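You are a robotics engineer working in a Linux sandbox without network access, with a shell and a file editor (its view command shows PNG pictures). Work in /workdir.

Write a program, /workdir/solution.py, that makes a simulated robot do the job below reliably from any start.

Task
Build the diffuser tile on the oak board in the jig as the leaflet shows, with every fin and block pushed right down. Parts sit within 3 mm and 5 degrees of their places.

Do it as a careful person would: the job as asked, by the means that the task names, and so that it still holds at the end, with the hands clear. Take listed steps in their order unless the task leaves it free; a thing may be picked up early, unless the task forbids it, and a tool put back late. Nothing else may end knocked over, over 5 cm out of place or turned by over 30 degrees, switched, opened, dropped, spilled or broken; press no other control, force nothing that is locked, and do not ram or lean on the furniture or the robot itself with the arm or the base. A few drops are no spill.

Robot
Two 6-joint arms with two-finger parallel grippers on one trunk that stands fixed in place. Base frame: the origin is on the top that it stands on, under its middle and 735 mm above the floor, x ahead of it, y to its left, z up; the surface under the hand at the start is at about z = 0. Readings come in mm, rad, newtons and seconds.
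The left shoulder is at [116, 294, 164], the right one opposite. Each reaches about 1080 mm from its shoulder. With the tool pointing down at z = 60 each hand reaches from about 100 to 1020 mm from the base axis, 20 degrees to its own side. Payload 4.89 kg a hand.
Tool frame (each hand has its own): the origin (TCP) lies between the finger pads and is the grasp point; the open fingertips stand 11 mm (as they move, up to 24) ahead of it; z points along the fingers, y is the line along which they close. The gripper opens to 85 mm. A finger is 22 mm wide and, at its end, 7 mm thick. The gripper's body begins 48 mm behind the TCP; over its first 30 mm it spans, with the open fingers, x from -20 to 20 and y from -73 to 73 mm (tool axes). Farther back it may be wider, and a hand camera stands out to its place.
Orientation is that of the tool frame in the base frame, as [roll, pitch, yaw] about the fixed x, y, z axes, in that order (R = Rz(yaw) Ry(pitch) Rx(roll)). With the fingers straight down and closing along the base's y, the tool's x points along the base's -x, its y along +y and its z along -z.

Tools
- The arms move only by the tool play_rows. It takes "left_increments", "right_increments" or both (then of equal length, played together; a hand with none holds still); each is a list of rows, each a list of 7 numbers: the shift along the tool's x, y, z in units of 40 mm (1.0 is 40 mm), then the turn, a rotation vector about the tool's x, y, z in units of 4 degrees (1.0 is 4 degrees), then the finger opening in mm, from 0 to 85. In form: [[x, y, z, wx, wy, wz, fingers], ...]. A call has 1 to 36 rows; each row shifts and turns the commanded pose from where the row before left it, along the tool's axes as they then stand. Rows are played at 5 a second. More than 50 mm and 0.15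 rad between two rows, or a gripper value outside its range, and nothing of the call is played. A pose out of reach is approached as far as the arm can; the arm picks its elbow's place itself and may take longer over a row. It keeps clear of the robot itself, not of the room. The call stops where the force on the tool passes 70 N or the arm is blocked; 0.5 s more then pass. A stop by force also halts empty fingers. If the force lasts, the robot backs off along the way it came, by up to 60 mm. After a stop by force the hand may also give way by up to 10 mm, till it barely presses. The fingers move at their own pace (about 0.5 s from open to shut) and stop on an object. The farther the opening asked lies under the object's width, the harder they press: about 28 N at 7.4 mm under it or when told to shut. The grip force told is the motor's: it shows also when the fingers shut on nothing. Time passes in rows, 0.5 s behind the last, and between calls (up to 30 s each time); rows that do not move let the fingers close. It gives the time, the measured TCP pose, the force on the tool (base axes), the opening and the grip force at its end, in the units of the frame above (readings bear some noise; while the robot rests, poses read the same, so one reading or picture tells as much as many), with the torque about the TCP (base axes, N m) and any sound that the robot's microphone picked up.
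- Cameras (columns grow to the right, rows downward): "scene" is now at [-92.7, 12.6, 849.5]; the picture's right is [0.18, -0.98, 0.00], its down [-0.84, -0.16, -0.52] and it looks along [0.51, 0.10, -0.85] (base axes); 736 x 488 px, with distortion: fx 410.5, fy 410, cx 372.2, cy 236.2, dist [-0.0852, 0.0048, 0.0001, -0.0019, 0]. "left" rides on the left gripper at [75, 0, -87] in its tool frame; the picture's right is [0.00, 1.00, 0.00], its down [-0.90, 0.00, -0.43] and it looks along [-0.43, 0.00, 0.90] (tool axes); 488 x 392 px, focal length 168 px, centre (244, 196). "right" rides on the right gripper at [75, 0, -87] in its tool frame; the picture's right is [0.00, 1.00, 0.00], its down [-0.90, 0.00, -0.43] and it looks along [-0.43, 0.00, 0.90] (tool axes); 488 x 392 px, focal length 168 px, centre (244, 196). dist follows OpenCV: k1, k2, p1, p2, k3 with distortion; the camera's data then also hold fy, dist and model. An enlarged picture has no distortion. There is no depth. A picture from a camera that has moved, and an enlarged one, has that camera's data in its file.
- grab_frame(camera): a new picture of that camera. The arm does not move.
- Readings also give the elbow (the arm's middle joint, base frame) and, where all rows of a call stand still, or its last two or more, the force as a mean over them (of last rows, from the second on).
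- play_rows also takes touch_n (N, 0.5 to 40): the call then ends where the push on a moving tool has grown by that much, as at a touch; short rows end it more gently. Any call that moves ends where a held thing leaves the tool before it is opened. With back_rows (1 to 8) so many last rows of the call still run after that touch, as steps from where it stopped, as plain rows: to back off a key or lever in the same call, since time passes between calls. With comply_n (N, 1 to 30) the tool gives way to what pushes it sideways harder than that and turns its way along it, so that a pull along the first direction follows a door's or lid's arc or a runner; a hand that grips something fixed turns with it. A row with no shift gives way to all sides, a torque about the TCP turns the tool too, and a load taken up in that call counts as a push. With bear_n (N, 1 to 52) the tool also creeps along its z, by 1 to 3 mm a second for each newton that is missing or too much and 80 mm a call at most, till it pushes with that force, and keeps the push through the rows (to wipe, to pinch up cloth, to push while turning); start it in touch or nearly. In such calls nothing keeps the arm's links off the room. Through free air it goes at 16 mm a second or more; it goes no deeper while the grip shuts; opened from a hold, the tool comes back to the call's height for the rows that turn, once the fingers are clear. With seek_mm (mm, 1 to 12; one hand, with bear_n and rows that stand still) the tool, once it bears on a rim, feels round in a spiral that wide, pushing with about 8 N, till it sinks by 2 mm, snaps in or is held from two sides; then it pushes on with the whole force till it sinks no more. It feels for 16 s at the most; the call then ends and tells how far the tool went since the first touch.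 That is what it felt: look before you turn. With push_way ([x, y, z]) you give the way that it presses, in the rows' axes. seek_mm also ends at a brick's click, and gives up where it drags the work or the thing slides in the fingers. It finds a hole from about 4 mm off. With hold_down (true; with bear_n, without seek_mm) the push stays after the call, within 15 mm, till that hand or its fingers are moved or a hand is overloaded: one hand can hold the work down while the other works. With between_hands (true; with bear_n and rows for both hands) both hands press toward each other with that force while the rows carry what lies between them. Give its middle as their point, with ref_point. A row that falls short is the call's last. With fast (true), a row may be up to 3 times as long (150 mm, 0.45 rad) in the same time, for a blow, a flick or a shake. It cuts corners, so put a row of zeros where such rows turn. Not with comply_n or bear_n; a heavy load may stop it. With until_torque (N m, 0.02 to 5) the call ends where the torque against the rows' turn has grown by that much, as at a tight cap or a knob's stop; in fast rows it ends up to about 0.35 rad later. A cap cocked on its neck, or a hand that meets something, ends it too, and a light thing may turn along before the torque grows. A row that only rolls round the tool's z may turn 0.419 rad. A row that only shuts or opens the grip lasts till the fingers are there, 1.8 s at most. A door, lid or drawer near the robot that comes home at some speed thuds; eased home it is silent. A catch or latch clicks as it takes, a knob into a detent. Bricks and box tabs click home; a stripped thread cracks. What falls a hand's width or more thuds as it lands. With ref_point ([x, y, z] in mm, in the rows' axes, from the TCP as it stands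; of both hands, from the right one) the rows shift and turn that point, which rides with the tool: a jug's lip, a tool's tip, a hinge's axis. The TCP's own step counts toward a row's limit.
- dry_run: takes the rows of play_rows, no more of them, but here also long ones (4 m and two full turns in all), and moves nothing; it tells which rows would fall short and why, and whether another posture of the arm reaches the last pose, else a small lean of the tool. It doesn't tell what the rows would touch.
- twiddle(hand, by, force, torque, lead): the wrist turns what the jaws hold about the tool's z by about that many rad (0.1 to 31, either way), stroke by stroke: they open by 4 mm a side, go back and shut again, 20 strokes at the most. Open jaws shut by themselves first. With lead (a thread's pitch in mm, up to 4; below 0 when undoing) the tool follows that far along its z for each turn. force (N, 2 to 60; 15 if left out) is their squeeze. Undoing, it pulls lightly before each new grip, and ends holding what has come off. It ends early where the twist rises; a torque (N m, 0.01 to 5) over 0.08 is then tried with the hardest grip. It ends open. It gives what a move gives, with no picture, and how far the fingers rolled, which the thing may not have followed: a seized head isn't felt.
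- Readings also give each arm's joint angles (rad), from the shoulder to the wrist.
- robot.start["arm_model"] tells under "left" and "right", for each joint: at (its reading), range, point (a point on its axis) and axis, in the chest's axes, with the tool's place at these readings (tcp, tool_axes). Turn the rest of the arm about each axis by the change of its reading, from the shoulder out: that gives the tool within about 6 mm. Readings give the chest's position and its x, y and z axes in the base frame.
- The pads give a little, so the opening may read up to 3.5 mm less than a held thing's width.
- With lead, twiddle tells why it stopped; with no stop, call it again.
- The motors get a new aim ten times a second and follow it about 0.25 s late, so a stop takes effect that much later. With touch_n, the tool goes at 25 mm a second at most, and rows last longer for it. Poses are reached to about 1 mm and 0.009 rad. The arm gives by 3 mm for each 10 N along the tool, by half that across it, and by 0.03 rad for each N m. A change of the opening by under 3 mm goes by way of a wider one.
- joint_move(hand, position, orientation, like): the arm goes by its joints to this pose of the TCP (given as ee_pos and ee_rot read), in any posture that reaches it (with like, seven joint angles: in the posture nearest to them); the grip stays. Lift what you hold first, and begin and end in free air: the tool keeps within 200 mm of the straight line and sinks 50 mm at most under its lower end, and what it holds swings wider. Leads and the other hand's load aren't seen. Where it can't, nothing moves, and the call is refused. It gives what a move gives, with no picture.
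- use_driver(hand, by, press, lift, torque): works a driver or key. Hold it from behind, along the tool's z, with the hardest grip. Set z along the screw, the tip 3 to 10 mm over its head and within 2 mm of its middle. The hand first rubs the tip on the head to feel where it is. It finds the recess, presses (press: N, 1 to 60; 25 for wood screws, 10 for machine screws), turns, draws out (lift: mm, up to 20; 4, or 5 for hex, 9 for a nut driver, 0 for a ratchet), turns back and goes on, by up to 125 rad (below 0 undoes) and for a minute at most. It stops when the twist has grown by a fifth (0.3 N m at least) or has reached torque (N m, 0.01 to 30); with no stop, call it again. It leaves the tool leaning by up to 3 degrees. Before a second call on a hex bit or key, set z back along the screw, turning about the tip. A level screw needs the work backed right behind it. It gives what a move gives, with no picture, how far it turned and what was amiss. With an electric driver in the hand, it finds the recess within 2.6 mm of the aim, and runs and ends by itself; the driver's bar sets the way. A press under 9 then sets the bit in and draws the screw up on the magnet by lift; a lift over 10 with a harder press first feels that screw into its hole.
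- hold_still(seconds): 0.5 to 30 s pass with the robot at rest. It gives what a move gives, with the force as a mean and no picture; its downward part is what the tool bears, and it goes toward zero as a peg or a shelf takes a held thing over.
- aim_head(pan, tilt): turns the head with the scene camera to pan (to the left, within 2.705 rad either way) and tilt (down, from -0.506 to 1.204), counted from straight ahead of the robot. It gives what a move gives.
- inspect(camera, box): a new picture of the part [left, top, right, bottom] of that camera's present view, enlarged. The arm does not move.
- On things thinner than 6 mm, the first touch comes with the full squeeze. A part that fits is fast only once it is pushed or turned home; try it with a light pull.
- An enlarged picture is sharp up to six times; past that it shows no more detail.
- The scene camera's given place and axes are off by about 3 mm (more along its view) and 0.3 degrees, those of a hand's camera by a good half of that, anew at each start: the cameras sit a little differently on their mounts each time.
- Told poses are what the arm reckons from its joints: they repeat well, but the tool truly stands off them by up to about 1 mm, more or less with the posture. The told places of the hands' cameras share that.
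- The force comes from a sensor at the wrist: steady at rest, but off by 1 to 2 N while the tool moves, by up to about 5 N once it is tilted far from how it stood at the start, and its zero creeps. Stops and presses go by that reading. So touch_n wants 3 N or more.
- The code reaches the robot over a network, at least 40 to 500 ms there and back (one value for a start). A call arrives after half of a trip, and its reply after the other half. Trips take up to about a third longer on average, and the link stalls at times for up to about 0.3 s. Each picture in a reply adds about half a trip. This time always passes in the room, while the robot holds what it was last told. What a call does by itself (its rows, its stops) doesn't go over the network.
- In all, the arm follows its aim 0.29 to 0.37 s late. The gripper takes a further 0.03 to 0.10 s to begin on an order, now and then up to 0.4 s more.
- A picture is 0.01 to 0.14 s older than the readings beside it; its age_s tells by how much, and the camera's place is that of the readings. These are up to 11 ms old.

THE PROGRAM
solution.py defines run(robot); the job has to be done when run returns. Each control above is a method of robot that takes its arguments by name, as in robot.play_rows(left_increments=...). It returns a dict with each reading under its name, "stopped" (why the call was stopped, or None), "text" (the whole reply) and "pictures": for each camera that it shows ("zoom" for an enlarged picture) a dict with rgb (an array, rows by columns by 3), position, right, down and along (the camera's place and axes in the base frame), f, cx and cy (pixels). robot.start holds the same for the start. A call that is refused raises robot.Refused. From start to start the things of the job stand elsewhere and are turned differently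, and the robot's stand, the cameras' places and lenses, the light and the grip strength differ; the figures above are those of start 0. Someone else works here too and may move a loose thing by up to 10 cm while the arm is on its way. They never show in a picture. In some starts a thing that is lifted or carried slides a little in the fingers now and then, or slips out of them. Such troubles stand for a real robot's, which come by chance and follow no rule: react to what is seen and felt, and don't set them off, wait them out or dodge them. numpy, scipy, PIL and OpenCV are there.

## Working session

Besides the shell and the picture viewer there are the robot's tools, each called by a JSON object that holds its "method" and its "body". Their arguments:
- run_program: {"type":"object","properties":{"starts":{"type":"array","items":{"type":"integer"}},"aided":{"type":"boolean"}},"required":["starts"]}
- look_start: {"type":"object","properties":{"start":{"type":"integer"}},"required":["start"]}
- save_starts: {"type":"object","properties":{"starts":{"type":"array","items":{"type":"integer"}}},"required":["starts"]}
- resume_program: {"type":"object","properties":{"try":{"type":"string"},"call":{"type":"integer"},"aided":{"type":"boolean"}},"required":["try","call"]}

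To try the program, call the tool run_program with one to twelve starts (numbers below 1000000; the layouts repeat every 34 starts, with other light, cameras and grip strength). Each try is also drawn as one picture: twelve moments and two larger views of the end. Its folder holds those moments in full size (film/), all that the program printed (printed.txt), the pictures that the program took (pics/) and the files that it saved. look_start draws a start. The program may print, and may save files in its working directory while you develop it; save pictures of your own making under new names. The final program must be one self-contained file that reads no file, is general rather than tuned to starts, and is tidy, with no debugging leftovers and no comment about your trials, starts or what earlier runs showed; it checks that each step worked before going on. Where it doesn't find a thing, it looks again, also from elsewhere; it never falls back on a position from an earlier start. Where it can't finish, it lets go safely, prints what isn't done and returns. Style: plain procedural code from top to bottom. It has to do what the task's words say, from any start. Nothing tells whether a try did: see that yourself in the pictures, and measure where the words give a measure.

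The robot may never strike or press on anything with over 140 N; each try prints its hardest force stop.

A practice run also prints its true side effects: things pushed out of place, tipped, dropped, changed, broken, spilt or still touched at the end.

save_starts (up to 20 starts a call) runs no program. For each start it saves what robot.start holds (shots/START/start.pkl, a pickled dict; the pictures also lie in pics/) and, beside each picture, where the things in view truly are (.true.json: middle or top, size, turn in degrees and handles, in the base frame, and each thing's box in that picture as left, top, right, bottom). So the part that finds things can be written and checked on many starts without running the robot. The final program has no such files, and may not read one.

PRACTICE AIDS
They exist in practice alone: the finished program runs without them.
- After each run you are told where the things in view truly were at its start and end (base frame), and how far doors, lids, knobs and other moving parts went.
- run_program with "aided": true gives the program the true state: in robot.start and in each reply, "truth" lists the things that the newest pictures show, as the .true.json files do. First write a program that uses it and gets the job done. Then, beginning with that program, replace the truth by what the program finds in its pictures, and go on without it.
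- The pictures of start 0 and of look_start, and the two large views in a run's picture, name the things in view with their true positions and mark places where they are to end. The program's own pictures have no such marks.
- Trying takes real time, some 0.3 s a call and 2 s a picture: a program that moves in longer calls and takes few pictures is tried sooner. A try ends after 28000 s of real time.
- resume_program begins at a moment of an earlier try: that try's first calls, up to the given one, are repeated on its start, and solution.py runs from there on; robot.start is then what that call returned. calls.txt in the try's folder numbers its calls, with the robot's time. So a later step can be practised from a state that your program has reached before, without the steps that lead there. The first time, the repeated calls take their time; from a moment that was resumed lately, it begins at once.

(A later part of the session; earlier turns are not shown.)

View /workdir/w/a.png

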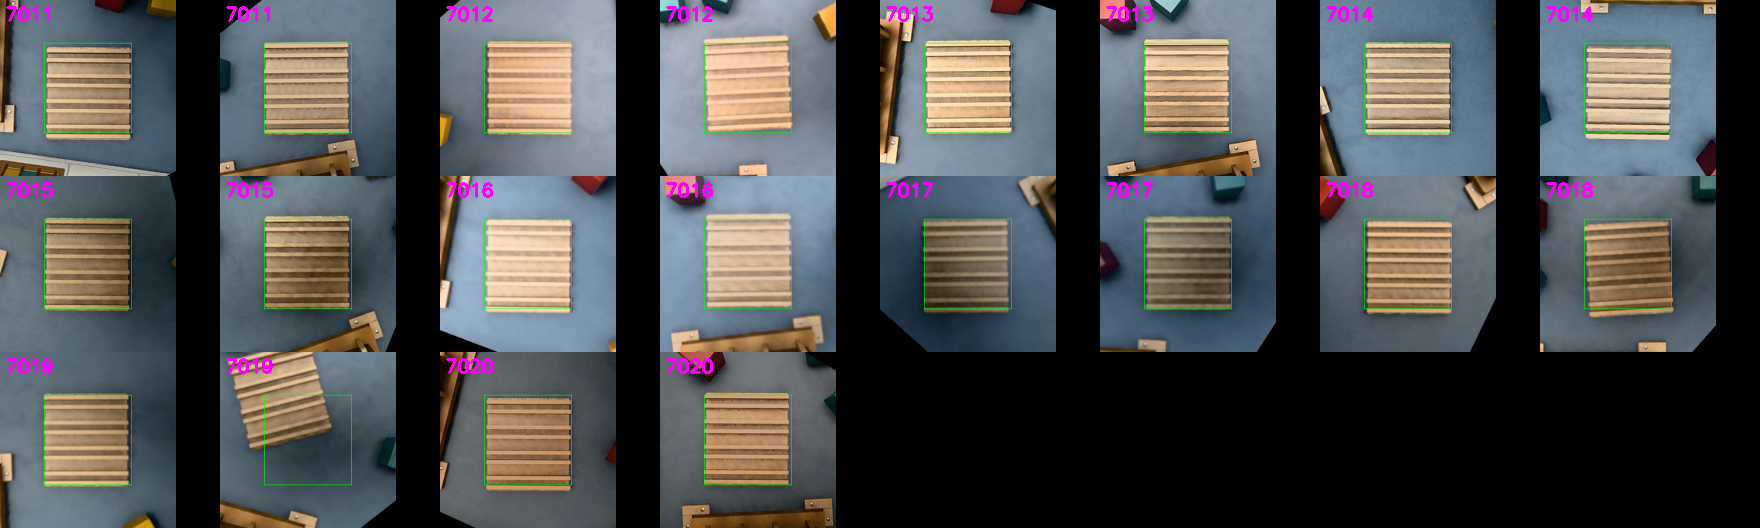

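```bash
cd /workdir && ls src w | head -120 && wc -l src/*.py && cat src/50_job.py
```

```text
src:
00_head.py
10_arm.py
20_motion.py
30_vision.py
40_survey.py
45_locate.py
50_job.py

w:
R.pkl
a.png
a.txt
b.png
blocks.pkl
board1.py
build.sh
col.py
dev.py
e1.py
e2.py
e3.py
e4.py
e5.py
e6.py
e7.py
ed.py
efit.py
eq.py
exp1.py
final_a.py
fins.pkl
fitstate.py
geo.py
j72.pkl
kin.py
lay.py
lg.sh
lib1.py
m.png
m0.png
m12.png
m18.png
m24.png
m30.png
m6.png
mk.py
mkstate.py
mont.py
o.png
o2.txt
off.py
racks.py
reach.py
s1.py
s3.py
s4.py
sheet.py
slides.py
sn.py
sn2.py
src_014
src_038
src_043
st.pkl
st220.pkl
st228.pkl
t1.py
t10.py
t11.py
t12.py
t13.py
t14.py
t15.py
t16.py
t17.py
t18.py
t19.py
t2.py
t20.py
t21.py
t22.py
t23.py
t3.py
t30.py
t31.py
t32.py
t33.py
t34.py
t35.py
t4.py
t40.py
t41.py
t42.py
t43.py
t44.py
t45.py
t46.py
t5.py
t50.py
t51.py
t52.py
t53.py
t54.py
t55.py
t56.py
t57.py
t58.py
t59.py
t6.py
t60.py
t7.py
t70.py
t71.py
t8.py
t9.py
topview.py
unused.py
v1.py
yw.pkl
   92 src/00_head.py
  125 src/10_arm.py
  144 src/20_motion.py
  229 src/30_vision.py
  229 src/40_survey.py
  230 src/45_locate.py
  588 src/50_job.py
 1637 total
# ---------------------------------------------------------------- choosing a grasp
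# A stance is the box that a part fills when one of its faces is down: its pose, its size, and the part's pose in it.

HOVER = 80
UPRIGHT, ON_ITS_SIDE = [(0, 0, 0)], [(np.pi / 2, 0, 0), (-np.pi / 2, 0, 0), (0, np.pi / 2, 0)]
PITCHES = np.radians([0, 15, -15, 30, -30, 45, -45, 53, -53, 60, -60, 67, -67])
SKEWS = np.radians([0, 8, -8, 16, -16, 24, -24])
# The gap that the fingers must have around a part, by how often no grasp was found for it.
LEAST_GAPS = (1, 0, 0, 0, -1, -2, -2)
MOST_STUCK = len(LEAST_GAPS) - 1


def stands_well(part):
    return part.pose[2, 2] > 0.999 and part.pose[2, 3] < RACK_FLOOR + 1 and part.misses < 2


def on_board(job, part):
    length, width, height = SIZE[part.kind]
    points = grid(np.linspace(-length / 2, length / 2, 9), (-width / 2, width / 2), (0, height))
    return np.abs(carry(inverse(job.board) @ part.pose, points)[:, :2]).max(1).min() < 100


def lies_flat(part):
    return part.kind in FINS and abs(part.pose[2, 1]) > 0.9999 and middle_of(part)[2] < 4


def stances(part, tips):
    size = np.array(SIZE[part.kind])
    alike = [turn(0, 0, k * np.pi) for k in range(2)]
    if part.kind in BLOCKS:
        flips = np.eye(4), shift(0, 0, size[2]) @ turn(np.pi, 0, 0)
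        alike = [flip @ turn(0, 0, k * np.pi / 2) for flip in flips for k in range(4)]
    for tip, same in itertools.product(tips, alike):
        extent = np.abs(turn(*tip)[:3, :3] @ size).round()
        lie = shift(0, 0, extent[2] / 2) @ turn(*tip) @ shift(0, 0, -size[2] / 2)
        if extent[2] < 100:
            yield part.pose @ same @ inverse(lie), extent, lie


def grip_on(size, pitch=0, offset=0):
    """The tool's pose in the frame of a box that it holds by the top, closing along the box's y."""
    _, width, height = size
    depth = 2 - 10 * abs(pitch) if height < 10 else 20 if width < 10 else 15
    return shift(offset, 0, height - depth) @ turn(0, pitch, 0) @ DOWN @ shift(0, 0, -fingertip(width))


def backed(tool, by):
    """The pose moved as nearly upward as it can be without moving along the line on which the fingers close."""
    way = np.array([0, 0, 1]) - tool[2, 1] * tool[:3, 1]
    return shift(*by * way / np.linalg.norm(way)) @ tool


def grasps_of(hand, part, tips, varied):
    """All grasps of a part, with what their awkwardness costs; varied ones may be slanting, shallow or off centre."""
    boxes, pitches, skews, offsets, rises = list(stances(part, tips)), [0], [0], [0], [0]
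    if varied and part.kind in FINS and tips is UPRIGHT:
        pitches, offsets, rises = PITCHES[:5], (0, 56, -56), (0, 11)
    elif varied and part.kind in FINS:
        pitches, offsets = PITCHES[:5], (0, PITCH, -PITCH)
    elif varied and tips is UPRIGHT:
        pitches, skews = PITCHES, SKEWS
    for frame, size, lie in list(boxes):
        slope = frame[2, 1]
        if size[2] < 10 and frame[2, 2] > 0.9 and abs(slope) > 0.1:
            # A fin that lies aslant gives more hold to level fingers, down at its lower edge, if both find room.
            boxes.append((raised(frame, -abs(slope) * size[1] / 2) @ turn(-np.arcsin(slope), 0, 0), size, lie))
            offsets = (0, PITCH, -PITCH, 72, -72)
    for (frame, size, lie), pitch, skew, offset, rise in itertools.product(boxes, pitches, skews, offsets, rises):
        grip = raised(grip_on(size, pitch, offset), rise)
        tool = shift(*frame[:3, 3]) @ turn(0, 0, skew) @ shift(*-frame[:3, 3]) @ frame @ grip
        if tool[2, 2] < -0.3 and abs(tool[2, 1]) < 0.82:
            cost = (60 * max(abs(pitch), np.arccos(min(-tool[2, 2], 1))) + 200 * abs(skew) + 6 * rise
                    + 60 * (bool(offset) != (size[2] < 10)) + 250 * abs(pitch) * (part.kind in FINS))
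            yield Record(hand=hand, part=part, size=size, grip=grip, pose=inverse(grip) @ lie, tool=tool, cost=cost,
                         spares=(30, 22) if any(skews) else (22, 14 if size[1] < 10 else 10),
                         to_pass=lies_flat(part) and offset and not pitch)


def closing_gap(job, plan):
    """How far the way along which the fingers shut keeps from other fins, which are thin enough to stand in it."""
    across = np.arange(plan.size[1] / 2 + 1, plan.opening / 2, 1.5)
    points = carry(plan.tool, grid((-8, 8), np.r_[across, -across], fingertip(plan.size[1]) - np.array([2, 11, 20])))
    fins = [thing for thing in without(job.fixtures + job.parts, plan.part) if thing.kind in FINS]
    return min((beyond(fin, carry(inverse(fin.pose), points)).min() for fin in fins), default=AMPLE)


def grasp_plans(job, hand, part, tips=UPRIGHT, varied=False):
    """The grasps of a part for which the hand has room, the cheapest first."""
    plans = sorted(grasps_of(hand, part, tips, varied), key=lambda plan: plan.size[1])
    roll = posture_of(hand, job.aim[hand])[5]
    for width, group in itertools.groupby(plans, key=lambda plan: plan.size[1]):
        group = list(group)
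        postures = np.array([posture_of(hand, backed(plan.tool, rise))
                             for plan in group for rise in (0, HOVER / 2, HOVER)])
        openings = np.minimum(width + np.array(group[0].spares), 85)
        gaps = [clearance(job, hand, postures, opening, skip=part).reshape(-1, 3) for opening in openings]
        for plan, posture, wide, narrow in zip(group, postures[::3], *gaps):
            plan.opening, gap = (openings[0], wide) if wide.min() > 3 else (openings[1], narrow)
            plan.gap, plan.headroom = gap.min(), gap[2]
            plan.failures = sum(1 + (tool[:3, 0] @ plan.tool[:3, 0] > 0.9) for failed, tool in job.failures
                                if failed == hand and np.abs(tool - plan.tool).max() < 8)
            plan.cost += (0.1 * distance(plan.tool, job.aim[hand]) + 6 * abs(posture[5] - roll) + 60 * plan.failures
                          + 15 * (wide.min() <= 3) - 3 * min(plan.gap, 8) - min(plan.headroom, 25))
    least = LEAST_GAPS[part.stuck]
    plans = [plan for plan in plans if plan.gap > least and plan.headroom > 1 and plan.failures < 3]
    return sorted((plan for plan in plans if closing_gap(job, plan) > least - 2), key=lambda plan: plan.cost)


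def onward_plans(job, part, pose):
    """The grasps with which the work would go on if a part rested in this pose."""
    before, part.pose = part.pose, pose
    if pose[2, 2] > 0.9:
        plans = [plan for hand in job.builders for plan in grasp_plans(job, hand, part)]
    else:
        tips = ON_ITS_SIDE if part.kind in FINS else UPRIGHT
        plans = [plan for hand in SIDE for plan in grasp_plans(job, hand, part, tips, True)]
    part.pose = before
    return plans


def room_around(things, points):
    """How far each point is from the robot's feet and from the nearest of these things."""
    feet = np.vstack([POST, *map(pedestal, SIDE)])
    to_feet = (np.linalg.norm(points[..., None, :] - feet[:, :3], axis=-1) - feet[:, 3]).min(-1) - 30
    return np.min([to_feet, *(beyond(thing, carry(inverse(thing.pose), points)) for thing in things)], 0)


def resting_place(job, hold):
    """The tool's pose that puts a held part on a free spot from which the work can go on; or None."""
    hand, part = hold.hand, hold.part
    places = carry(job.board, grid(np.arange(-480, 481, 30), np.arange(-330, 121, 30), [0]))
    places = places[(shades_at(job.views, places[:, None] + ring(70, 70, 0, 3)) == TABLE).any(0).all(1)]
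    places = places[np.min([np.linalg.norm((places - shoulder(side))[:, :2], axis=1) for side in SIDE], 0) > 280]
    room = room_around(without(job.fixtures + job.parts, part), places + (0, 0, 10))
    room = room.clip(max=80 if part.kind in BLOCKS else 110)
    cost = np.linalg.norm(places - (0.7 * job.board + 0.3 * part.pose)[:3, 3], axis=1) - 10 * room
    for k in [k for k in np.argsort(cost) if room[k] > 40]:
        tools = [spot(*places[k, :2], 0, yaw_of(job.aim[hand]) + np.pi + turned * np.pi / 6) @ hold.grip
                 for turned in sorted(range(-5, 7), key=abs)]
        low, near, high = (clearance(job, hand, np.array([posture_of(hand, raised(tool, rise)) for tool in tools]),
                                     hold.size[1] + 16, hold if rise else None, part) for rise in (0, 15, HOVER))
        for tool in itertools.compress(tools, (low > 2) & (near > 11) & (high > 20)):
            onward = onward_plans(job, part, tool @ hold.pose)
            if any(plan.headroom > 25 and (plan.to_pass or plan.size[2] > 10) for plan in onward):
                return tool
    return None


def choose_grasp(job, parts):
    """A straight grasp by a building hand if there is one, else any that can bring a part to a better place."""
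    plans = [plan for part in filter(stands_well, parts) for hand in job.builders
             for plan in grasp_plans(job, hand, part)]
    if plans:
        return Record(**vars(min(plans, key=lambda plan: plan.cost)), rest=None)
    for tips in (UPRIGHT, ON_ITS_SIDE):
        plans = [plan for part in parts for hand in SIDE for plan in grasp_plans(job, hand, part, tips, True)]
        for plan in sorted(plans, key=lambda plan: plan.cost)[:8]:
            plan.rest = resting_place(job, plan)
            if plan.rest is not None:
                return plan
    return None


# ---------------------------------------------------------------- handling parts

def look_closely(job, plan):
    """Looks at a standing part from above it, and brings its place and those of the blocks around it up to date."""
    hand, part, count = plan.hand, plan.part, len(job.parts)
    job.opening[hand] = max(plan.opening, 40)
    go(job, hand, backed(plan.tool, HOVER), [plan.tool])
    _, below, ahead = carry(inverse(job.aim[hand] @ MOUNT), part.pose[:3, 3])
    view = look(job, hand, np.add(CLOSE_WINDOW, np.array([0, 1, 0, 1]) * (50 if below > 0.1 * ahead else 0)).tolist())
    hide_leaflets(job, [view])
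    if part.kind in FINS:
        pose = find_fin(view, part.kind, plan.tool @ plan.pose)
        part.pose, seen = (part.pose, []) if pose is None else (pose, [part])
    else:
        seen = find_blocks(job, [view], part.pose, (132, 132), (1.5, 4))
        seen = [other for other in seen if other.kind == part.kind and distance(other.pose, part.pose) < 25]
        for other in seen:
            other.pose = fit_block(view, other.kind, other.pose)
    for other in seen:
        other.seen_from = job.aim[hand]
    if not seen and len(without(job.parts, part)) < count:
        part.lost, part.misses = True, part.misses + 1
        job.parts = without(job.parts, part) + [part]
    else:
        job.failures.pop()


def just_seen(job, plan):
    """Whether the hand stands over the part, and has not moved since it saw it."""
    step = inverse(job.aim[plan.hand]) @ backed(plan.tool, HOVER)
    return plan.part.seen_from is job.aim[plan.hand] and np.abs(step[:3, 3]).max() < 25 and step[0, 0] > 0.85


def grasp(job, plan):
    """Goes down over a part, shuts the fingers on it and lifts it."""
    hand, part, tool = plan.hand, plan.part, plan.tool
    part.seen_from, part.lost = None, not stands_well(part)
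    job.opening[hand] = plan.opening
    settle(job, hand, backed(tool, HOVER - 12))
    if plan.size[2] < 10:
        # The fingers reach further as they shut, but on a slope the lower one also climbs away from the table.
        climb = (plan.opening - plan.size[1]) / 2 * abs(tool[2, 1])
        growth = max(fingertip(plan.size[1]) - fingertip(plan.opening) - climb, 0) + 0.5
        straight(job, hand, backed(tool, 12), 5, touch_n=8)
        straight(job, hand, backed(tool, -growth - (6 if lies_flat(part) else 3)), 1.5, touch_n=4)
        tool = backed(job.aim[hand], growth)
        straight(job, hand, tool)
    elif straight(job, hand, tool, 5, touch_n=8):
        raise Setback("the fingers met something on the way down")
    elif np.abs(tool_pose(job.reading, hand) - tool)[:3, 3].max() > 3:
        raise Setback(f"the arm does not get down to the {part.kind} part")
    set_fingers(job, hand, max(plan.size[1] - 12, 0))
    if abs(job.reading[hand + "_width"] - plan.size[1] + 0.75) > 3:
        part.lost = True
        raise Setback(f"the fingers did not close on the {part.kind} part")
    job.failures.pop()
    part.pose, plan.pose = plan.tool @ plan.pose, inverse(tool) @ plan.tool @ plan.pose
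    job.load[hand], plan.tool, part.presses, part.stuck = plan, tool, 0, 0
    play(job, hand, [backed(tool, rise) for rise in (4, 12, 24, 40, 60, HOVER)])


def let_go(job, hand, spare):
    load, job.load[hand] = job.load[hand], None
    load.part.pose = job.aim[hand] @ load.pose
    set_fingers(job, hand, min(load.size[1] + spare, 85))


def set_down(job, hand, rest):
    """Lowers what the hand holds till it touches, and lets go of it."""
    load = job.load[hand]
    go(job, hand, raised(rest, HOVER), [rest])
    straight(job, hand, raised(rest, 20), 5, touch_n=5)
    if job.aim[hand][2, 3] < rest[2, 3] + 21:
        straight(job, hand, raised(rest, -10), 3, touch_n=5)
    landed = raised(job.aim[hand], rest[2, 3] - job.aim[hand][2, 3]) @ load.pose
    early = job.aim[hand][2, 3] > rest[2, 3] + 14
    let_go(job, hand, 16)
    load.part.pose, load.part.misses = landed, 0
    load.part.pose = levelled(load.part)
    load.part.lost = early or not stands_well(load.part)
    straight(job, hand, raised(rest, HOVER), 20)


def hand_over(job, giver):
    """Passes a fin held across its width to the other hand, which takes it by its top and stands it on the table."""
    taker, load = OTHER[giver], job.load[giver]
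    size, options = np.array(SIZE[load.part.kind]), []
    taken = Record(hand=taker, part=load.part, size=size, grip=grip_on(size), pose=inverse(grip_on(size)))
    taken.tool = resting_place(job, taken)
    if taken.tool is None:
        raise Setback("there is no room to stand the fin")
    for x, yaw, facing, half_turns in grid((520, 440, 600), (0, 0.25, -0.25, 0.5, -0.5), (0, 1), (0, 1)):
< truncated lines 385-416 >
...np.pi), [50]) if guides or size[1] < 10 else grid(np.arange(16) * np.pi / 8, (45, 90))
    moves = []
    for angle, length in slides:
        move = length * turn(0, 0, yaw_of(guides[0] if guides else frame) + angle)[:3, 0]
        rooms = room_around(things, rim + np.linspace(0, move, 7)[:, None])
        if rooms.min() > min(rooms[0].min(), 0) - 4:
            freed = bool(onward_plans(job, part, shift(*move) @ part.pose))
            moves.append((rooms[-1].clip(max=30).mean() + 30 * freed, move))
    moves.sort(key=lambda option: -option[0])
    contacts = ((60, 0), (60, 40), (60, -40), (14, 60), (14, -60)) if size[0] > 100 else ((14, 0),)
    hands = sorted(SIDE, key=lambda hand: distance(job.aim[hand], frame))
    for (_, move), (opening, offset), hand, facing in itertools.product(moves, contacts, hands, (1, -1)):
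        top = spot(*carry(frame, np.array([offset, 0, size[2]])), yaw_of(frame) + facing * np.pi / 2)
        tool = top @ DOWN @ shift(0, 0, -fingertip(opening))
        path = [shift(*share * move) @ raised(tool, rise) for share in (0, 0.5, 1) for rise in (4, HOVER)]
        if room_for(job, hand, path, opening, skip=part) > 1:
            yield Record(hand=hand, part=part, opening=opening, tool=tool, move=move)


def make_room(job, part):
    """Slides a part that the fingers cannot get round, or else a part that hems it in."""
    nearest = sorted(job.parts, key=lambda other: np.linalg.norm(middle_of(other) - middle_of(part)))[:2]
    nearest = [other for other in nearest if distance(other.pose, part.pose) < 90]
    plan = next((plan for other in nearest for plan in drag_plans(job, other)), None)
    if plan:
        job.opening[plan.hand] = plan.opening
        go(job, plan.hand, raised(plan.tool, HOVER), [plan.tool])
        if straight(job, plan.hand, raised(plan.tool, -8), 4, touch_n=4):
            plan.part.pose = shift(*plan.move) @ plan.part.pose
            straight(job, plan.hand, shift(*plan.move) @ job.aim[plan.hand], 4, bear_n=7)
        straight(job, plan.hand, raised(job.aim[plan.hand], HOVER), 15)


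def free_hands(job):
    """After a setback: lifts both hands, and puts what one still holds on the table or back where it came from."""
    for hand in SIDE:
        if not job.load[hand] and job.opening[hand] < job.reading[hand + "_width"] - 2:
            set_fingers(job, hand, min(job.reading[hand + "_width"] + 14, 85))
        if job.aim[hand][2, 3] < 149:
            straight(job, hand, raised(job.aim[hand], 150 - job.aim[hand][2, 3]), 15)
    for load in filter(None, list(job.load.values())):
        rest = resting_place(job, load)
        set_down(job, load.hand, load.tool if rest is None else rest)
        load.part.lost = True


# ---------------------------------------------------------------- building

def push(job, hand, goal, force):
    """Goes down to a pose, and on after each touch for as long as that gains ground; gives what is left to go."""
    for _ in range(5):
        before = job.aim[hand][2, 3]
        if not straight(job, hand, raised(job.aim[hand], goal[2, 3] - before), 3, touch_n=force):
            break
        if before - job.aim[hand][2, 3] < 0.6:
            break
    return tool_pose(job.reading, hand)[2, 3] - goal[2, 3]


def press(job, hand, top, force):
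    """Shuts the fingers and presses with their tips on a point; gives how far above it they came to rest."""
    point = spot(*top[:3, 3], yaw_of(job.aim[hand]) + np.pi) @ DOWN @ shift(0, 0, -fingertip(0))
    above = raised(point, job.aim[hand][2, 3] - point[2, 3])
    job.opening[hand] = 0
    play(job, hand, [between(job.aim[hand], above, k / 4) for k in range(1, 5)])
    return push(job, hand, raised(point, -7), force) - 7


def rub(job, hand, along):
    """Slides the pressing fingertips to and fro, so that a fin whose end rides on the end of its groove drops in."""
    offsets = np.interp(np.arange(1, 31), (0, 3, 8, 15, 25, 30), (0, 4, -4, 7, -7, 0))
    play(job, hand, [shift(*offset * along) @ job.aim[hand] for offset in offsets], bear_n=8)


def jiggle(job, hand, proud):
    """Takes hold of a walnut fin, eases it off the birch fin that it rides on, and tries it further along."""
    home = raised(job.aim[hand], -20 - proud)
    job.opening[hand] = 24
    straight(job, hand, raised(job.aim[hand], 8), 3)
    if not straight(job, hand, raised(home, proud), 5, touch_n=8):
        set_fingers(job, hand, 0)
        for offset in (2.5, -2.5, 4.5, -4.5):
            aside = home @ shift(offset, 0, 0)
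            play(job, hand, [raised(job.aim[hand], 2), raised(job.aim[hand], 4), raised(aside, proud + 4)])
            proud = push(job, hand, raised(aside, -2), 12) - 2
            if proud < 5:
                break
        set_fingers(job, hand, 24)
    straight(job, hand, raised(job.aim[hand], 34), 10)


def seat_tools(job, hand, step, part=None):
    """The poses in which the hand has room to hold the step's part in its seat, the handiest first."""
    options = []
    for half_turns in (0, 1):
        tool = job.boards.get(hand, job.board) @ step.seat @ turn(0, 0, half_turns * np.pi) @ grip_on(SIZE[step.kind])
        low = raised(tool, max(LATTICE_TOP + 24 - tool[2, 3], 0) + 12)
        gap = room_for(job, hand, [low, raised(low, HOVER)], 0, skip=part)
        swing = abs(posture_of(hand, low)[5] - posture_of(hand, job.aim[hand])[5])
        if gap > 2:
            options.append((4 * swing - 2 * min(gap, 12), tool))
    return [tool for _, tool in sorted(options, key=lambda option: option[0])]


def go_over_seat(job, hand, step, part):
    """Takes the hand to a height over the seat at which its part clears the tile; gives the tool's pose in the seat."""
    tools = seat_tools(job, hand, step, part)
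    if not tools:
        raise Setback("the seat is out of reach")
    go(job, hand, raised(tools[0], 100 - step.seat[2, 3]), [raised(tools[0], 60 - step.seat[2, 3])])
    return tools[0]


def insert_fin(job, hand, step):
    """Sets the held fin into its seat, feeling for the way in if it stands on the rim, and lets go of it."""
    home = go_over_seat(job, hand, step, job.load[hand].part)
    rim, entered, standing = (GROOVE_DEPTH, 3.5, 16) if step.kind == "birch" else (LATTICE_TOP - BOARD_TOP, 28, 28)
    settle(job, hand, raised(home, rim + 16))
    above = push(job, hand, raised(home, -2), 12) - 2
    if above > entered:
        play(job, hand, [job.aim[hand]] * 3, bear_n=12, seek_mm=4)
        above = job.aim[hand][2, 3] - home[2, 3]
    if above > standing:
        raise Setback(f"the {step.name} does not go in")
    let_go(job, hand, 18)


def insert_block(job, hand, step):
    """Sets the held block into its cell as deep as the fingers may go, and lets go unless it has caught on the rim."""
    home = go_over_seat(job, hand, step, job.load[hand].part)
    rim, tips = LATTICE_TOP - BOARD_TOP, home[2, 3] - fingertip(SIZE[step.kind][1]) - job.boards[hand][2, 3]
    end = max(LATTICE_TOP + 1.5 - tips, -2)
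    settle(job, hand, raised(home, rim + 16))
    unloaded = job.reading[hand + "_ft_force"][2]
    left = push(job, hand, raised(home, end), 12)
    caught = left > 10 if end < 0 else left > 2.5 or job.reading[hand + "_ft_force"][2] > unloaded + 3.5
    if left + end > rim - 3:
        play(job, hand, [job.aim[hand]] * 3, bear_n=12, seek_mm=4)
        caught = job.aim[hand][2, 3] - home[2, 3] > max(end + 2.5, 8)
    if caught:
        raise Setback(f"the {step.name} caught on the rim")
    let_go(job, hand, 10)


def press_firmly(job, hand, kind, top):
    """Presses ever harder on a part, working loose a fin that rides on something; gives how far it stands proud."""
    for force in (12, 25, 38):
        proud = press(job, hand, top, force)
        if kind == "birch" and 1.2 < proud < 8:
            rub(job, hand, top[:3, 0])
            proud = press(job, hand, top, force)
        if kind == "walnut" and 5 < proud < 24:
            jiggle(job, hand, proud)
            proud = press(job, hand, top, force)
        if not 1.2 < proud < 20:
            break
    return proud


def press_home(job, hand, step, part):
    """Presses the part right down with the fingertips, and checks by their height that it is."""
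    top = job.boards[hand] @ step.seat @ shift(0, 0, SIZE[step.kind][2])
    part.lost, part.presses = True, part.presses + 1
    straight(job, hand, raised(job.aim[hand], max(top[2, 3] + 34 - job.aim[hand][2, 3], 26)), 15)
    # A short block that sits askew would roll onto its side if it were pressed, so it is first felt for.
    proud = press(job, hand, top, 5) if step.kind == "yellow" and part.presses == 1 else 0
    if proud < 6:
        proud = press_firmly(job, hand, step.kind, top)
    straight(job, hand, raised(job.aim[hand], 130 - job.aim[hand][2, 3]))
    if abs(proud) > 1.8:
        raise Setback(f"the {step.name} is not right down")


def in_seat(job, part, step):
    """Whether a part that fell or was let go may stand in the step's seat, and wants pressing, not taking out."""
    seated = new_part(step.kind, job.board @ step.seat)
    x, y, z = middle_of(part) - middle_of(seated)
    axes = np.abs(inverse(seated.pose) @ part.pose)
    if part.kind != step.kind or np.hypot(x, y) > 7 or axes[2, 2] < 0.97 or (part.kind in FINS and axes[0, 0] < 0.99):
        return False
    return part.presses == 0 if part.lost else z < 17 and (part.presses < 2 or part.kind == "walnut")


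def carry_out(job, step, plan):
    """Takes a part to its seat or to a better place, after a look at one that stands; gives it once it is seated."""
    hand, part = plan.hand, plan.part
    job.failures.append((hand, plan.tool))  # counts against this grasp until it has worked
    if not stands_well(part):
        job.opening[hand] = plan.opening
        go(job, hand, backed(plan.tool, HOVER), [plan.tool])
    elif not just_seen(job, plan):
        return look_closely(job, plan)
    for other in itertools.filterfalse(stands_well, job.parts):
        other.lost = other.lost or distance(other.pose, part.pose) < 130
    grasp(job, plan)
    if plan.rest is None:
        (insert_fin if step.kind in FINS else insert_block)(job, hand, step)
        press_home(job, hand, step, part)
        return part
    return hand_over(job, hand) if plan.to_pass else set_down(job, hand, plan.rest)


def work_toward(job, step):
    """Does the next thing that the step needs; gives the part once it is right down in its seat."""
    for part in job.parts:
        if in_seat(job, part, step):
            part.pose, job.opening[job.builders[0]] = job.board @ step.seat, 0
            go_over_seat(job, job.builders[0], step, part)
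            press_home(job, job.builders[0], step, part)
            return part
    for part in job.parts:
        if part.lost:
            return locate(job, part)
    fallen = [part for part in job.parts if not stands_well(part)]
    in_the_way = [part for part in fallen if part.stuck < MOST_STUCK and on_board(job, part)]
    wanted = sorted((part for part in job.parts if part.kind == step.kind), key=stands_well)
    plan = choose_grasp(job, fallen) or (None if in_the_way else choose_grasp(job, wanted))
    if plan:
        return carry_out(job, step, plan)
    for part in in_the_way + wanted:
        if part.stuck < MOST_STUCK:
            part.stuck, part.lost = part.stuck + 1, True
            return make_room(job, part) if part.stuck > 1 else None
    return look_for(job, step.kind)


def do_step(job, step):
    job.builders = [hand for hand in job.boards if seat_tools(job, hand, step)] or list(job.boards)
    setbacks, tidy = 0, True
    for _ in range(180):
        try:
            if not tidy:
                free_hands(job)
            tidy, part = True, work_toward(job, step)
        except Setback as setback:
            print(f"{step.name}: {setback}")
            setbacks, tidy, part = setbacks + 1, False, None
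        if part:
            job.parts = without(job.parts, part)
            job.fixtures.append(new_part(step.kind, job.board @ step.seat))
            return
        if job.searches > 30:
            raise Setback(f"no {step.kind} part is found that a hand can take")
        if setbacks > 30:
            break
    raise Setback(f"gave up on the {step.name}")


def build_steps():
    """The parts in the leaflet's order, each with its seat in the board's frame."""
    steps = [Record(kind="birch", name=f"birch fin {k + 1}", seat=shift(0, -y, BOARD_TOP - GROOVE_DEPTH))
             for k, y in enumerate(LANES)]
    steps += [Record(kind="walnut", name=f"walnut fin {k + 1}", seat=spot(x, 0, BOARD_TOP, np.pi / 2))
              for k, x in enumerate(LANES)]
    for (row, kinds), y in zip(ROWS.items(), (PITCH, 0, -PITCH)):
        steps += [Record(kind=kind, name=f"{kind} block of the {row} row",
                         seat=spot((kinds.index(kind) - 1) * PITCH, y, BOARD_TOP, np.pi / 2)) for kind in BLOCKS]
    return steps


def choose_builders(job, steps):
    """The hand that gets to most of the work, and the other one too if only it gets to some fin or seat."""
    seats = {hand: np.array([bool(seat_tools(job, hand, step)) for step in steps]) for hand in SIDE}
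    parts = {hand: np.array([bool(grasp_plans(job, hand, part)) for part in job.parts]) for hand in SIDE}
    fins = np.array([part.kind in FINS for part in job.parts])
    first = max(SIDE, key=lambda hand: 10 * seats[hand].sum() + parts[hand] @ (1 + 2 * fins)
                - np.linalg.norm(job.board[:3, 3] - shoulder(hand)) / 1000)
    second = OTHER[first]
    needed = (seats[second] > seats[first]).any() or (parts[second] > parts[first])[fins].any()
    return [second, first] if needed else [first]


def finish(job):
    """Leaves both hands empty and clear of the work."""
    for _ in range(3):
        try:
            free_hands(job)
            for hand in SIDE:
                straight(job, hand, raised(job.aim[hand], max(200 - job.aim[hand][2, 3], 0)))
            return
        except Setback as setback:
            print(f"While clearing the hands: {setback}")


def run(robot):
    job = Record(robot=robot, reading=robot.start, aim={hand: tool_pose(robot.start, hand) for hand in SIDE},
                 opening=dict.fromkeys(SIDE, 85), load=dict.fromkeys(SIDE), mount=dict.fromkeys(SIDE, MOUNT),
                 tints={hand: [] for hand in SIDE}, leaflets=[], fixtures=[], parts=[], failures=[], searches=0,
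                 boards={}, room_behind=TABLE_BEHIND)
    steps = build_steps()
    try:
        survey(job)
        for hand in choose_builders(job, steps):
            if not any(calibrate(job, hand, height) for height in (140, 170, 125)):
                raise Setback("the grooves were not made out")
        while steps:
            do_step(job, steps[0])
            steps.pop(0)
        print("The tile is built.")
    except (Setback, robot.Refused) as setback:
        print(f"Stopped: {setback}. Not done: {', '.join(step.name for step in steps)}.")
    finish(job)
```

```bash
cd /workdir && grep -n "def drag_plans" src/50_job.py && sed -n '/^def hand_over/,/^def make_room/p' src/50_job.py && cat w/t71.py && cat w/t70.py && cat w/racks.py && cat w/s4.py && cat w/lg.sh
```

```text
278:def drag_plans(job, part):
def hand_over(job, giver):
    """Passes a fin held across its width to the other hand, which takes it by its top and stands it on the table."""
    taker, load = OTHER[giver], job.load[giver]
    size, options = np.array(SIZE[load.part.kind]), []
    taken = Record(hand=taker, part=load.part, size=size, grip=grip_on(size), pose=inverse(grip_on(size)))
    taken.tool = resting_place(job, taken)
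    if taken.tool is None:
        raise Setback("there is no room to stand the fin")
    for x, yaw, facing, half_turns in grid((520, 440, 600), (0, 0.25, -0.25, 0.5, -0.5), (0, 1), (0, 1)):
        fin = spot(x, 0, 340, yaw) @ turn(SIDE[giver] * np.pi / 4, 0, 0) @ turn(0, 0, facing * np.pi)
        giving, taking = fin @ inverse(load.pose), fin @ turn(0, 0, half_turns * np.pi) @ taken.grip
        if giving[2, 2] < 0:
            gap = min(room_for(job, hand, [tool, tool @ shift(0, 0, -100)], 62, skip=load.part)
                      for hand, tool in ((giver, giving), (taker, taking)))
            options.append((abs(posture_of(taker, taking)[5]) + abs(yaw) - min(gap, 35), giving, taking))
    _, giving, taking = min(options, key=lambda option: option[0])
    go(job, giver, giving)
    load.part.pose, job.opening[taker] = giving @ load.pose, 28
    travel(job, taker, taking @ shift(0, 0, -100))
    if not straight(job, taker, taking, 5, touch_n=8):
        set_fingers(job, taker, 0)
    if abs(job.reading[taker + "_width"] - size[1]) > 3:
        set_fingers(job, taker, 28)
        straight(job, taker, taking @ shift(0, 0, -100))
        raise Setback("the other hand did not get hold of the fin")
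    let_go(job, giver, 22)
    job.load[taker] = taken
    straight(job, giver, giving @ shift(0, 0, -100))
    set_down(job, taker, taken.tool)


def drag_plans(job, part):
    """Ways to slide a part toward more room by its top, the best first; a fin on edge only goes lengthwise."""
    frame, size, _ = max(stances(part, UPRIGHT + ON_ITS_SIDE), key=lambda stance: stance[0][2, 2])
    rim = carry(frame, np.vstack([ring(*size[:2], z, 7) for z in (1, size[2])]))
    # What the part rests on is no obstacle to it: it may slide up onto a rack that it leans against.
    things = [thing for thing in without(job.fixtures + job.parts, part)
              if room_around([thing], rim).min() > (4 if thing.kind == "rack" and 0.7 < frame[2, 2] < 0.98 else -5)]
    # A part that has sunk between a rack's ridges would take the rack along, unless it goes the way that they run.
    guides = [thing.pose for thing in job.fixtures if thing.kind == "rack" and room_around([thing], rim).min() < -4]
    slides = grid((0, np.pi), [50]) if guides or size[1] < 10 else grid(np.arange(16) * np.pi / 8, (45, 90))
    moves = []
    for angle, length in slides:
        move = length * turn(0, 0, yaw_of(guides[0] if guides else frame) + angle)[:3, 0]
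        rooms = room_around(things, rim + np.linspace(0, move, 7)[:, None])
        if rooms.min() > min(rooms[0].min(), 0) - 4:
            freed = bool(onward_plans(job, part, shift(*move) @ part.pose))
            moves.append((rooms[-1].clip(max=30).mean() + 30 * freed, move))
    moves.sort(key=lambda option: -option[0])
    contacts = ((60, 0), (60, 40), (60, -40), (14, 60), (14, -60)) if size[0] > 100 else ((14, 0),)
    hands = sorted(SIDE, key=lambda hand: distance(job.aim[hand], frame))
    for (_, move), (opening, offset), hand, facing in itertools.product(moves, contacts, hands, (1, -1)):
        top = spot(*carry(frame, np.array([offset, 0, size[2]])), yaw_of(frame) + facing * np.pi / 2)
        tool = top @ DOWN @ shift(0, 0, -fingertip(opening))
        path = [shift(*share * move) @ raised(tool, rise) for share in (0, 0.5, 1) for rise in (4, HOVER)]
        if room_for(job, hand, path, opening, skip=part) > 1:
            yield Record(hand=hand, part=part, opening=opening, tool=tool, move=move)


def make_room(job, part):
exec(open('/workdir/w/off.py').read())
S,F=pickle.load(open('/workdir/runs/046_start228/states.pkl','rb'))
f=F[0]; job=pickle.loads(f['state']); p=job.parts[f['index']]; p.lost=False
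real=closing_gap
for dx in (-3,-2,-1,0,1,2,3):
  for dz in (0,-1):
    p.pose=shift(dx,0,dz)@f['pose']
    closing_gap=lambda job,plan: 99
    old=[q for h in SIDE for q in grasp_plans(job,h,p,ON_ITS_SIDE,True)]
    g=[round(real(job,q),1) for q in old]
    closing_gap=real
    new=[q for h in SIDE for q in grasp_plans(job,h,p,ON_ITS_SIDE,True)]
    print(dx,dz,'old',len(old),g[:4],'new',len(new))
exec(open('/workdir/w/off.py').read())
import zlib
for run in ('047_start220','046_start228'):
    S,F=pickle.load(open(f'/workdir/runs/{run}/states.pkl','rb'))
    views=pickle.load(open('/workdir/w/st%s.pkl'%run[-3:],'rb')).views
    for f in F[:2]:
        job=pickle.loads(f['state']); job.views=views
        p=job.parts[f['index']]; p.pose,p.lost=f['pose'],False; p.pose=levelled(p)
        for dx in (0,-1.5,1.5):
            keep=p.pose; p.pose=shift(*dx*np.cross(p.pose[:3,0],(0,0,1)))@keep
            t=time.time()
            a=choose_grasp(job,[p]); w=sorted((q for q in job.parts if q.kind==p.kind),key=stands_well)
            b=choose_grasp(job,w)
            show=lambda a: a and (a.hand,a.size,a.tool[:3,3],a.tool[:3,2].round(2).tolist(),a.opening,round(a.gap,1),round(closing_gap(job,a),1),a.rest is not None)
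            print(run,dx,middle_of(p),'fallen:',show(a),'wanted:',show(b),'%.1fs'%(time.time()-t))
            p.pose=keep
import sys,glob,pickle,cv2,numpy as np
sys.path.insert(0,'/workdir/w'); from sheet import sheet
ims=[]
for d in sorted(glob.glob(f'/workdir/runs/{sys.argv[1]}_start*')):
    try: R=pickle.load(open(d+'/racks.pkl','rb'))
    except Exception: continue
    for pose,v in R:
        if not v: continue
        s=1.2; u=np.arange(300)/s-125; X,Y=np.meshgrid(u,-u)
        P=np.stack([X,Y,np.full_like(X,16),np.ones_like(X)],-1)@(np.linalg.inv(v['tool']@v['mount'])@pose).T
        px=P[...,:2]/P[...,2:3]*v['f']+v['centre']
        t=cv2.remap(v['rgb'][:,:,::-1].copy(),px.astype(np.float32),None,cv2.INTER_LINEAR)
        cv2.rectangle(t,(int(150-62*s),int(150-64*s)),(int(150+62*s),int(150+64*s)),(0,255,0),1)
        ims.append((d.split('start')[1],t))
sheet(ims,'/workdir/w/a.png',8,220)
INJECT = 0; ONLY = FINS; LIMIT = 620
Spy.last = 0; Spy.count = 0
_g = grasp
def grasp(job, plan):
    _g(job, plan); s = job.robot; hand = plan.hand; kind = plan.part.kind
    if plan.rest is None and kind in FINS and plan.part.pose[2, 3] > 4 and s.last != kind and sum(p.kind == kind for p in job.parts) > 1 and s.dice.random() < 0.6:
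        s.last = kind; d = s.dice
        others = np.mean([middle_of(p) for p in job.parts if p.kind == kind and p is not plan.part], 0) - middle_of(plan.part)
        side = np.sign(others @ job.aim[hand][:3, 1]) * (1 if d.random() < 0.8 else -1)
        straight(job, hand, job.aim[hand] @ shift(d.normal(0, 5), side * d.uniform(0, 10), d.uniform(0, 15)) @ turn(side * d.uniform(0.1, 0.4), 0, d.normal(0, 0.04)))
        s.robot.play_rows(**{hand + '_increments': [[0] * 6 + [30]] * 3}); log(job, 'INJECT', xyy(job.aim[hand]))
        play(job, hand, [job.aim[hand]] * 4)
_set = set_fingers
def set_fingers(job,hand,opening):
    was=job.opening[hand]; _set(job,hand,opening)
    if opening<was: log(job,'SHUT',hand,was,'->',opening,'w',job.reading[hand+'_width'],xyy(job.aim[hand]),'z',job.aim[hand][:3,2].round(2).tolist(),'y',job.aim[hand][:3,1].round(2).tolist(),job.reading[hand+'_ft_force'])
_finish = finish
def finish(job):
    _finish(job); out = []
    job.robot.n = 0
    for rack in [t for t in job.fixtures if t.kind == 'rack']:
        v = look_at(job, rack.pose[:3, 3], 'left', 260, (0, 0), WIDE_WINDOW)
        out.append((rack.pose, v))
    pickle.dump([(p, v and vars(v)) for p, v in out], open('racks.pkl', 'wb'))
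# w/lg.sh RUN [from to] [all]
f=/workdir/runs/$1/log.txt
grep "^\[" $f | awk -v a=${2:-0} -v b=${3:-9999} '{s=$0; sub(/^\[ */,"",s); n=s+0; if(n>=a&&n<=b) print}' | if [ -n "$4" ]; then cat; else grep -v "\] play \|\] push"; fi | sed "s/'name': //; s/'centre': //; s/'size': \[[^]]*\], //; s/'foot_top_z': //" | cut -c1-${W:-200}
```

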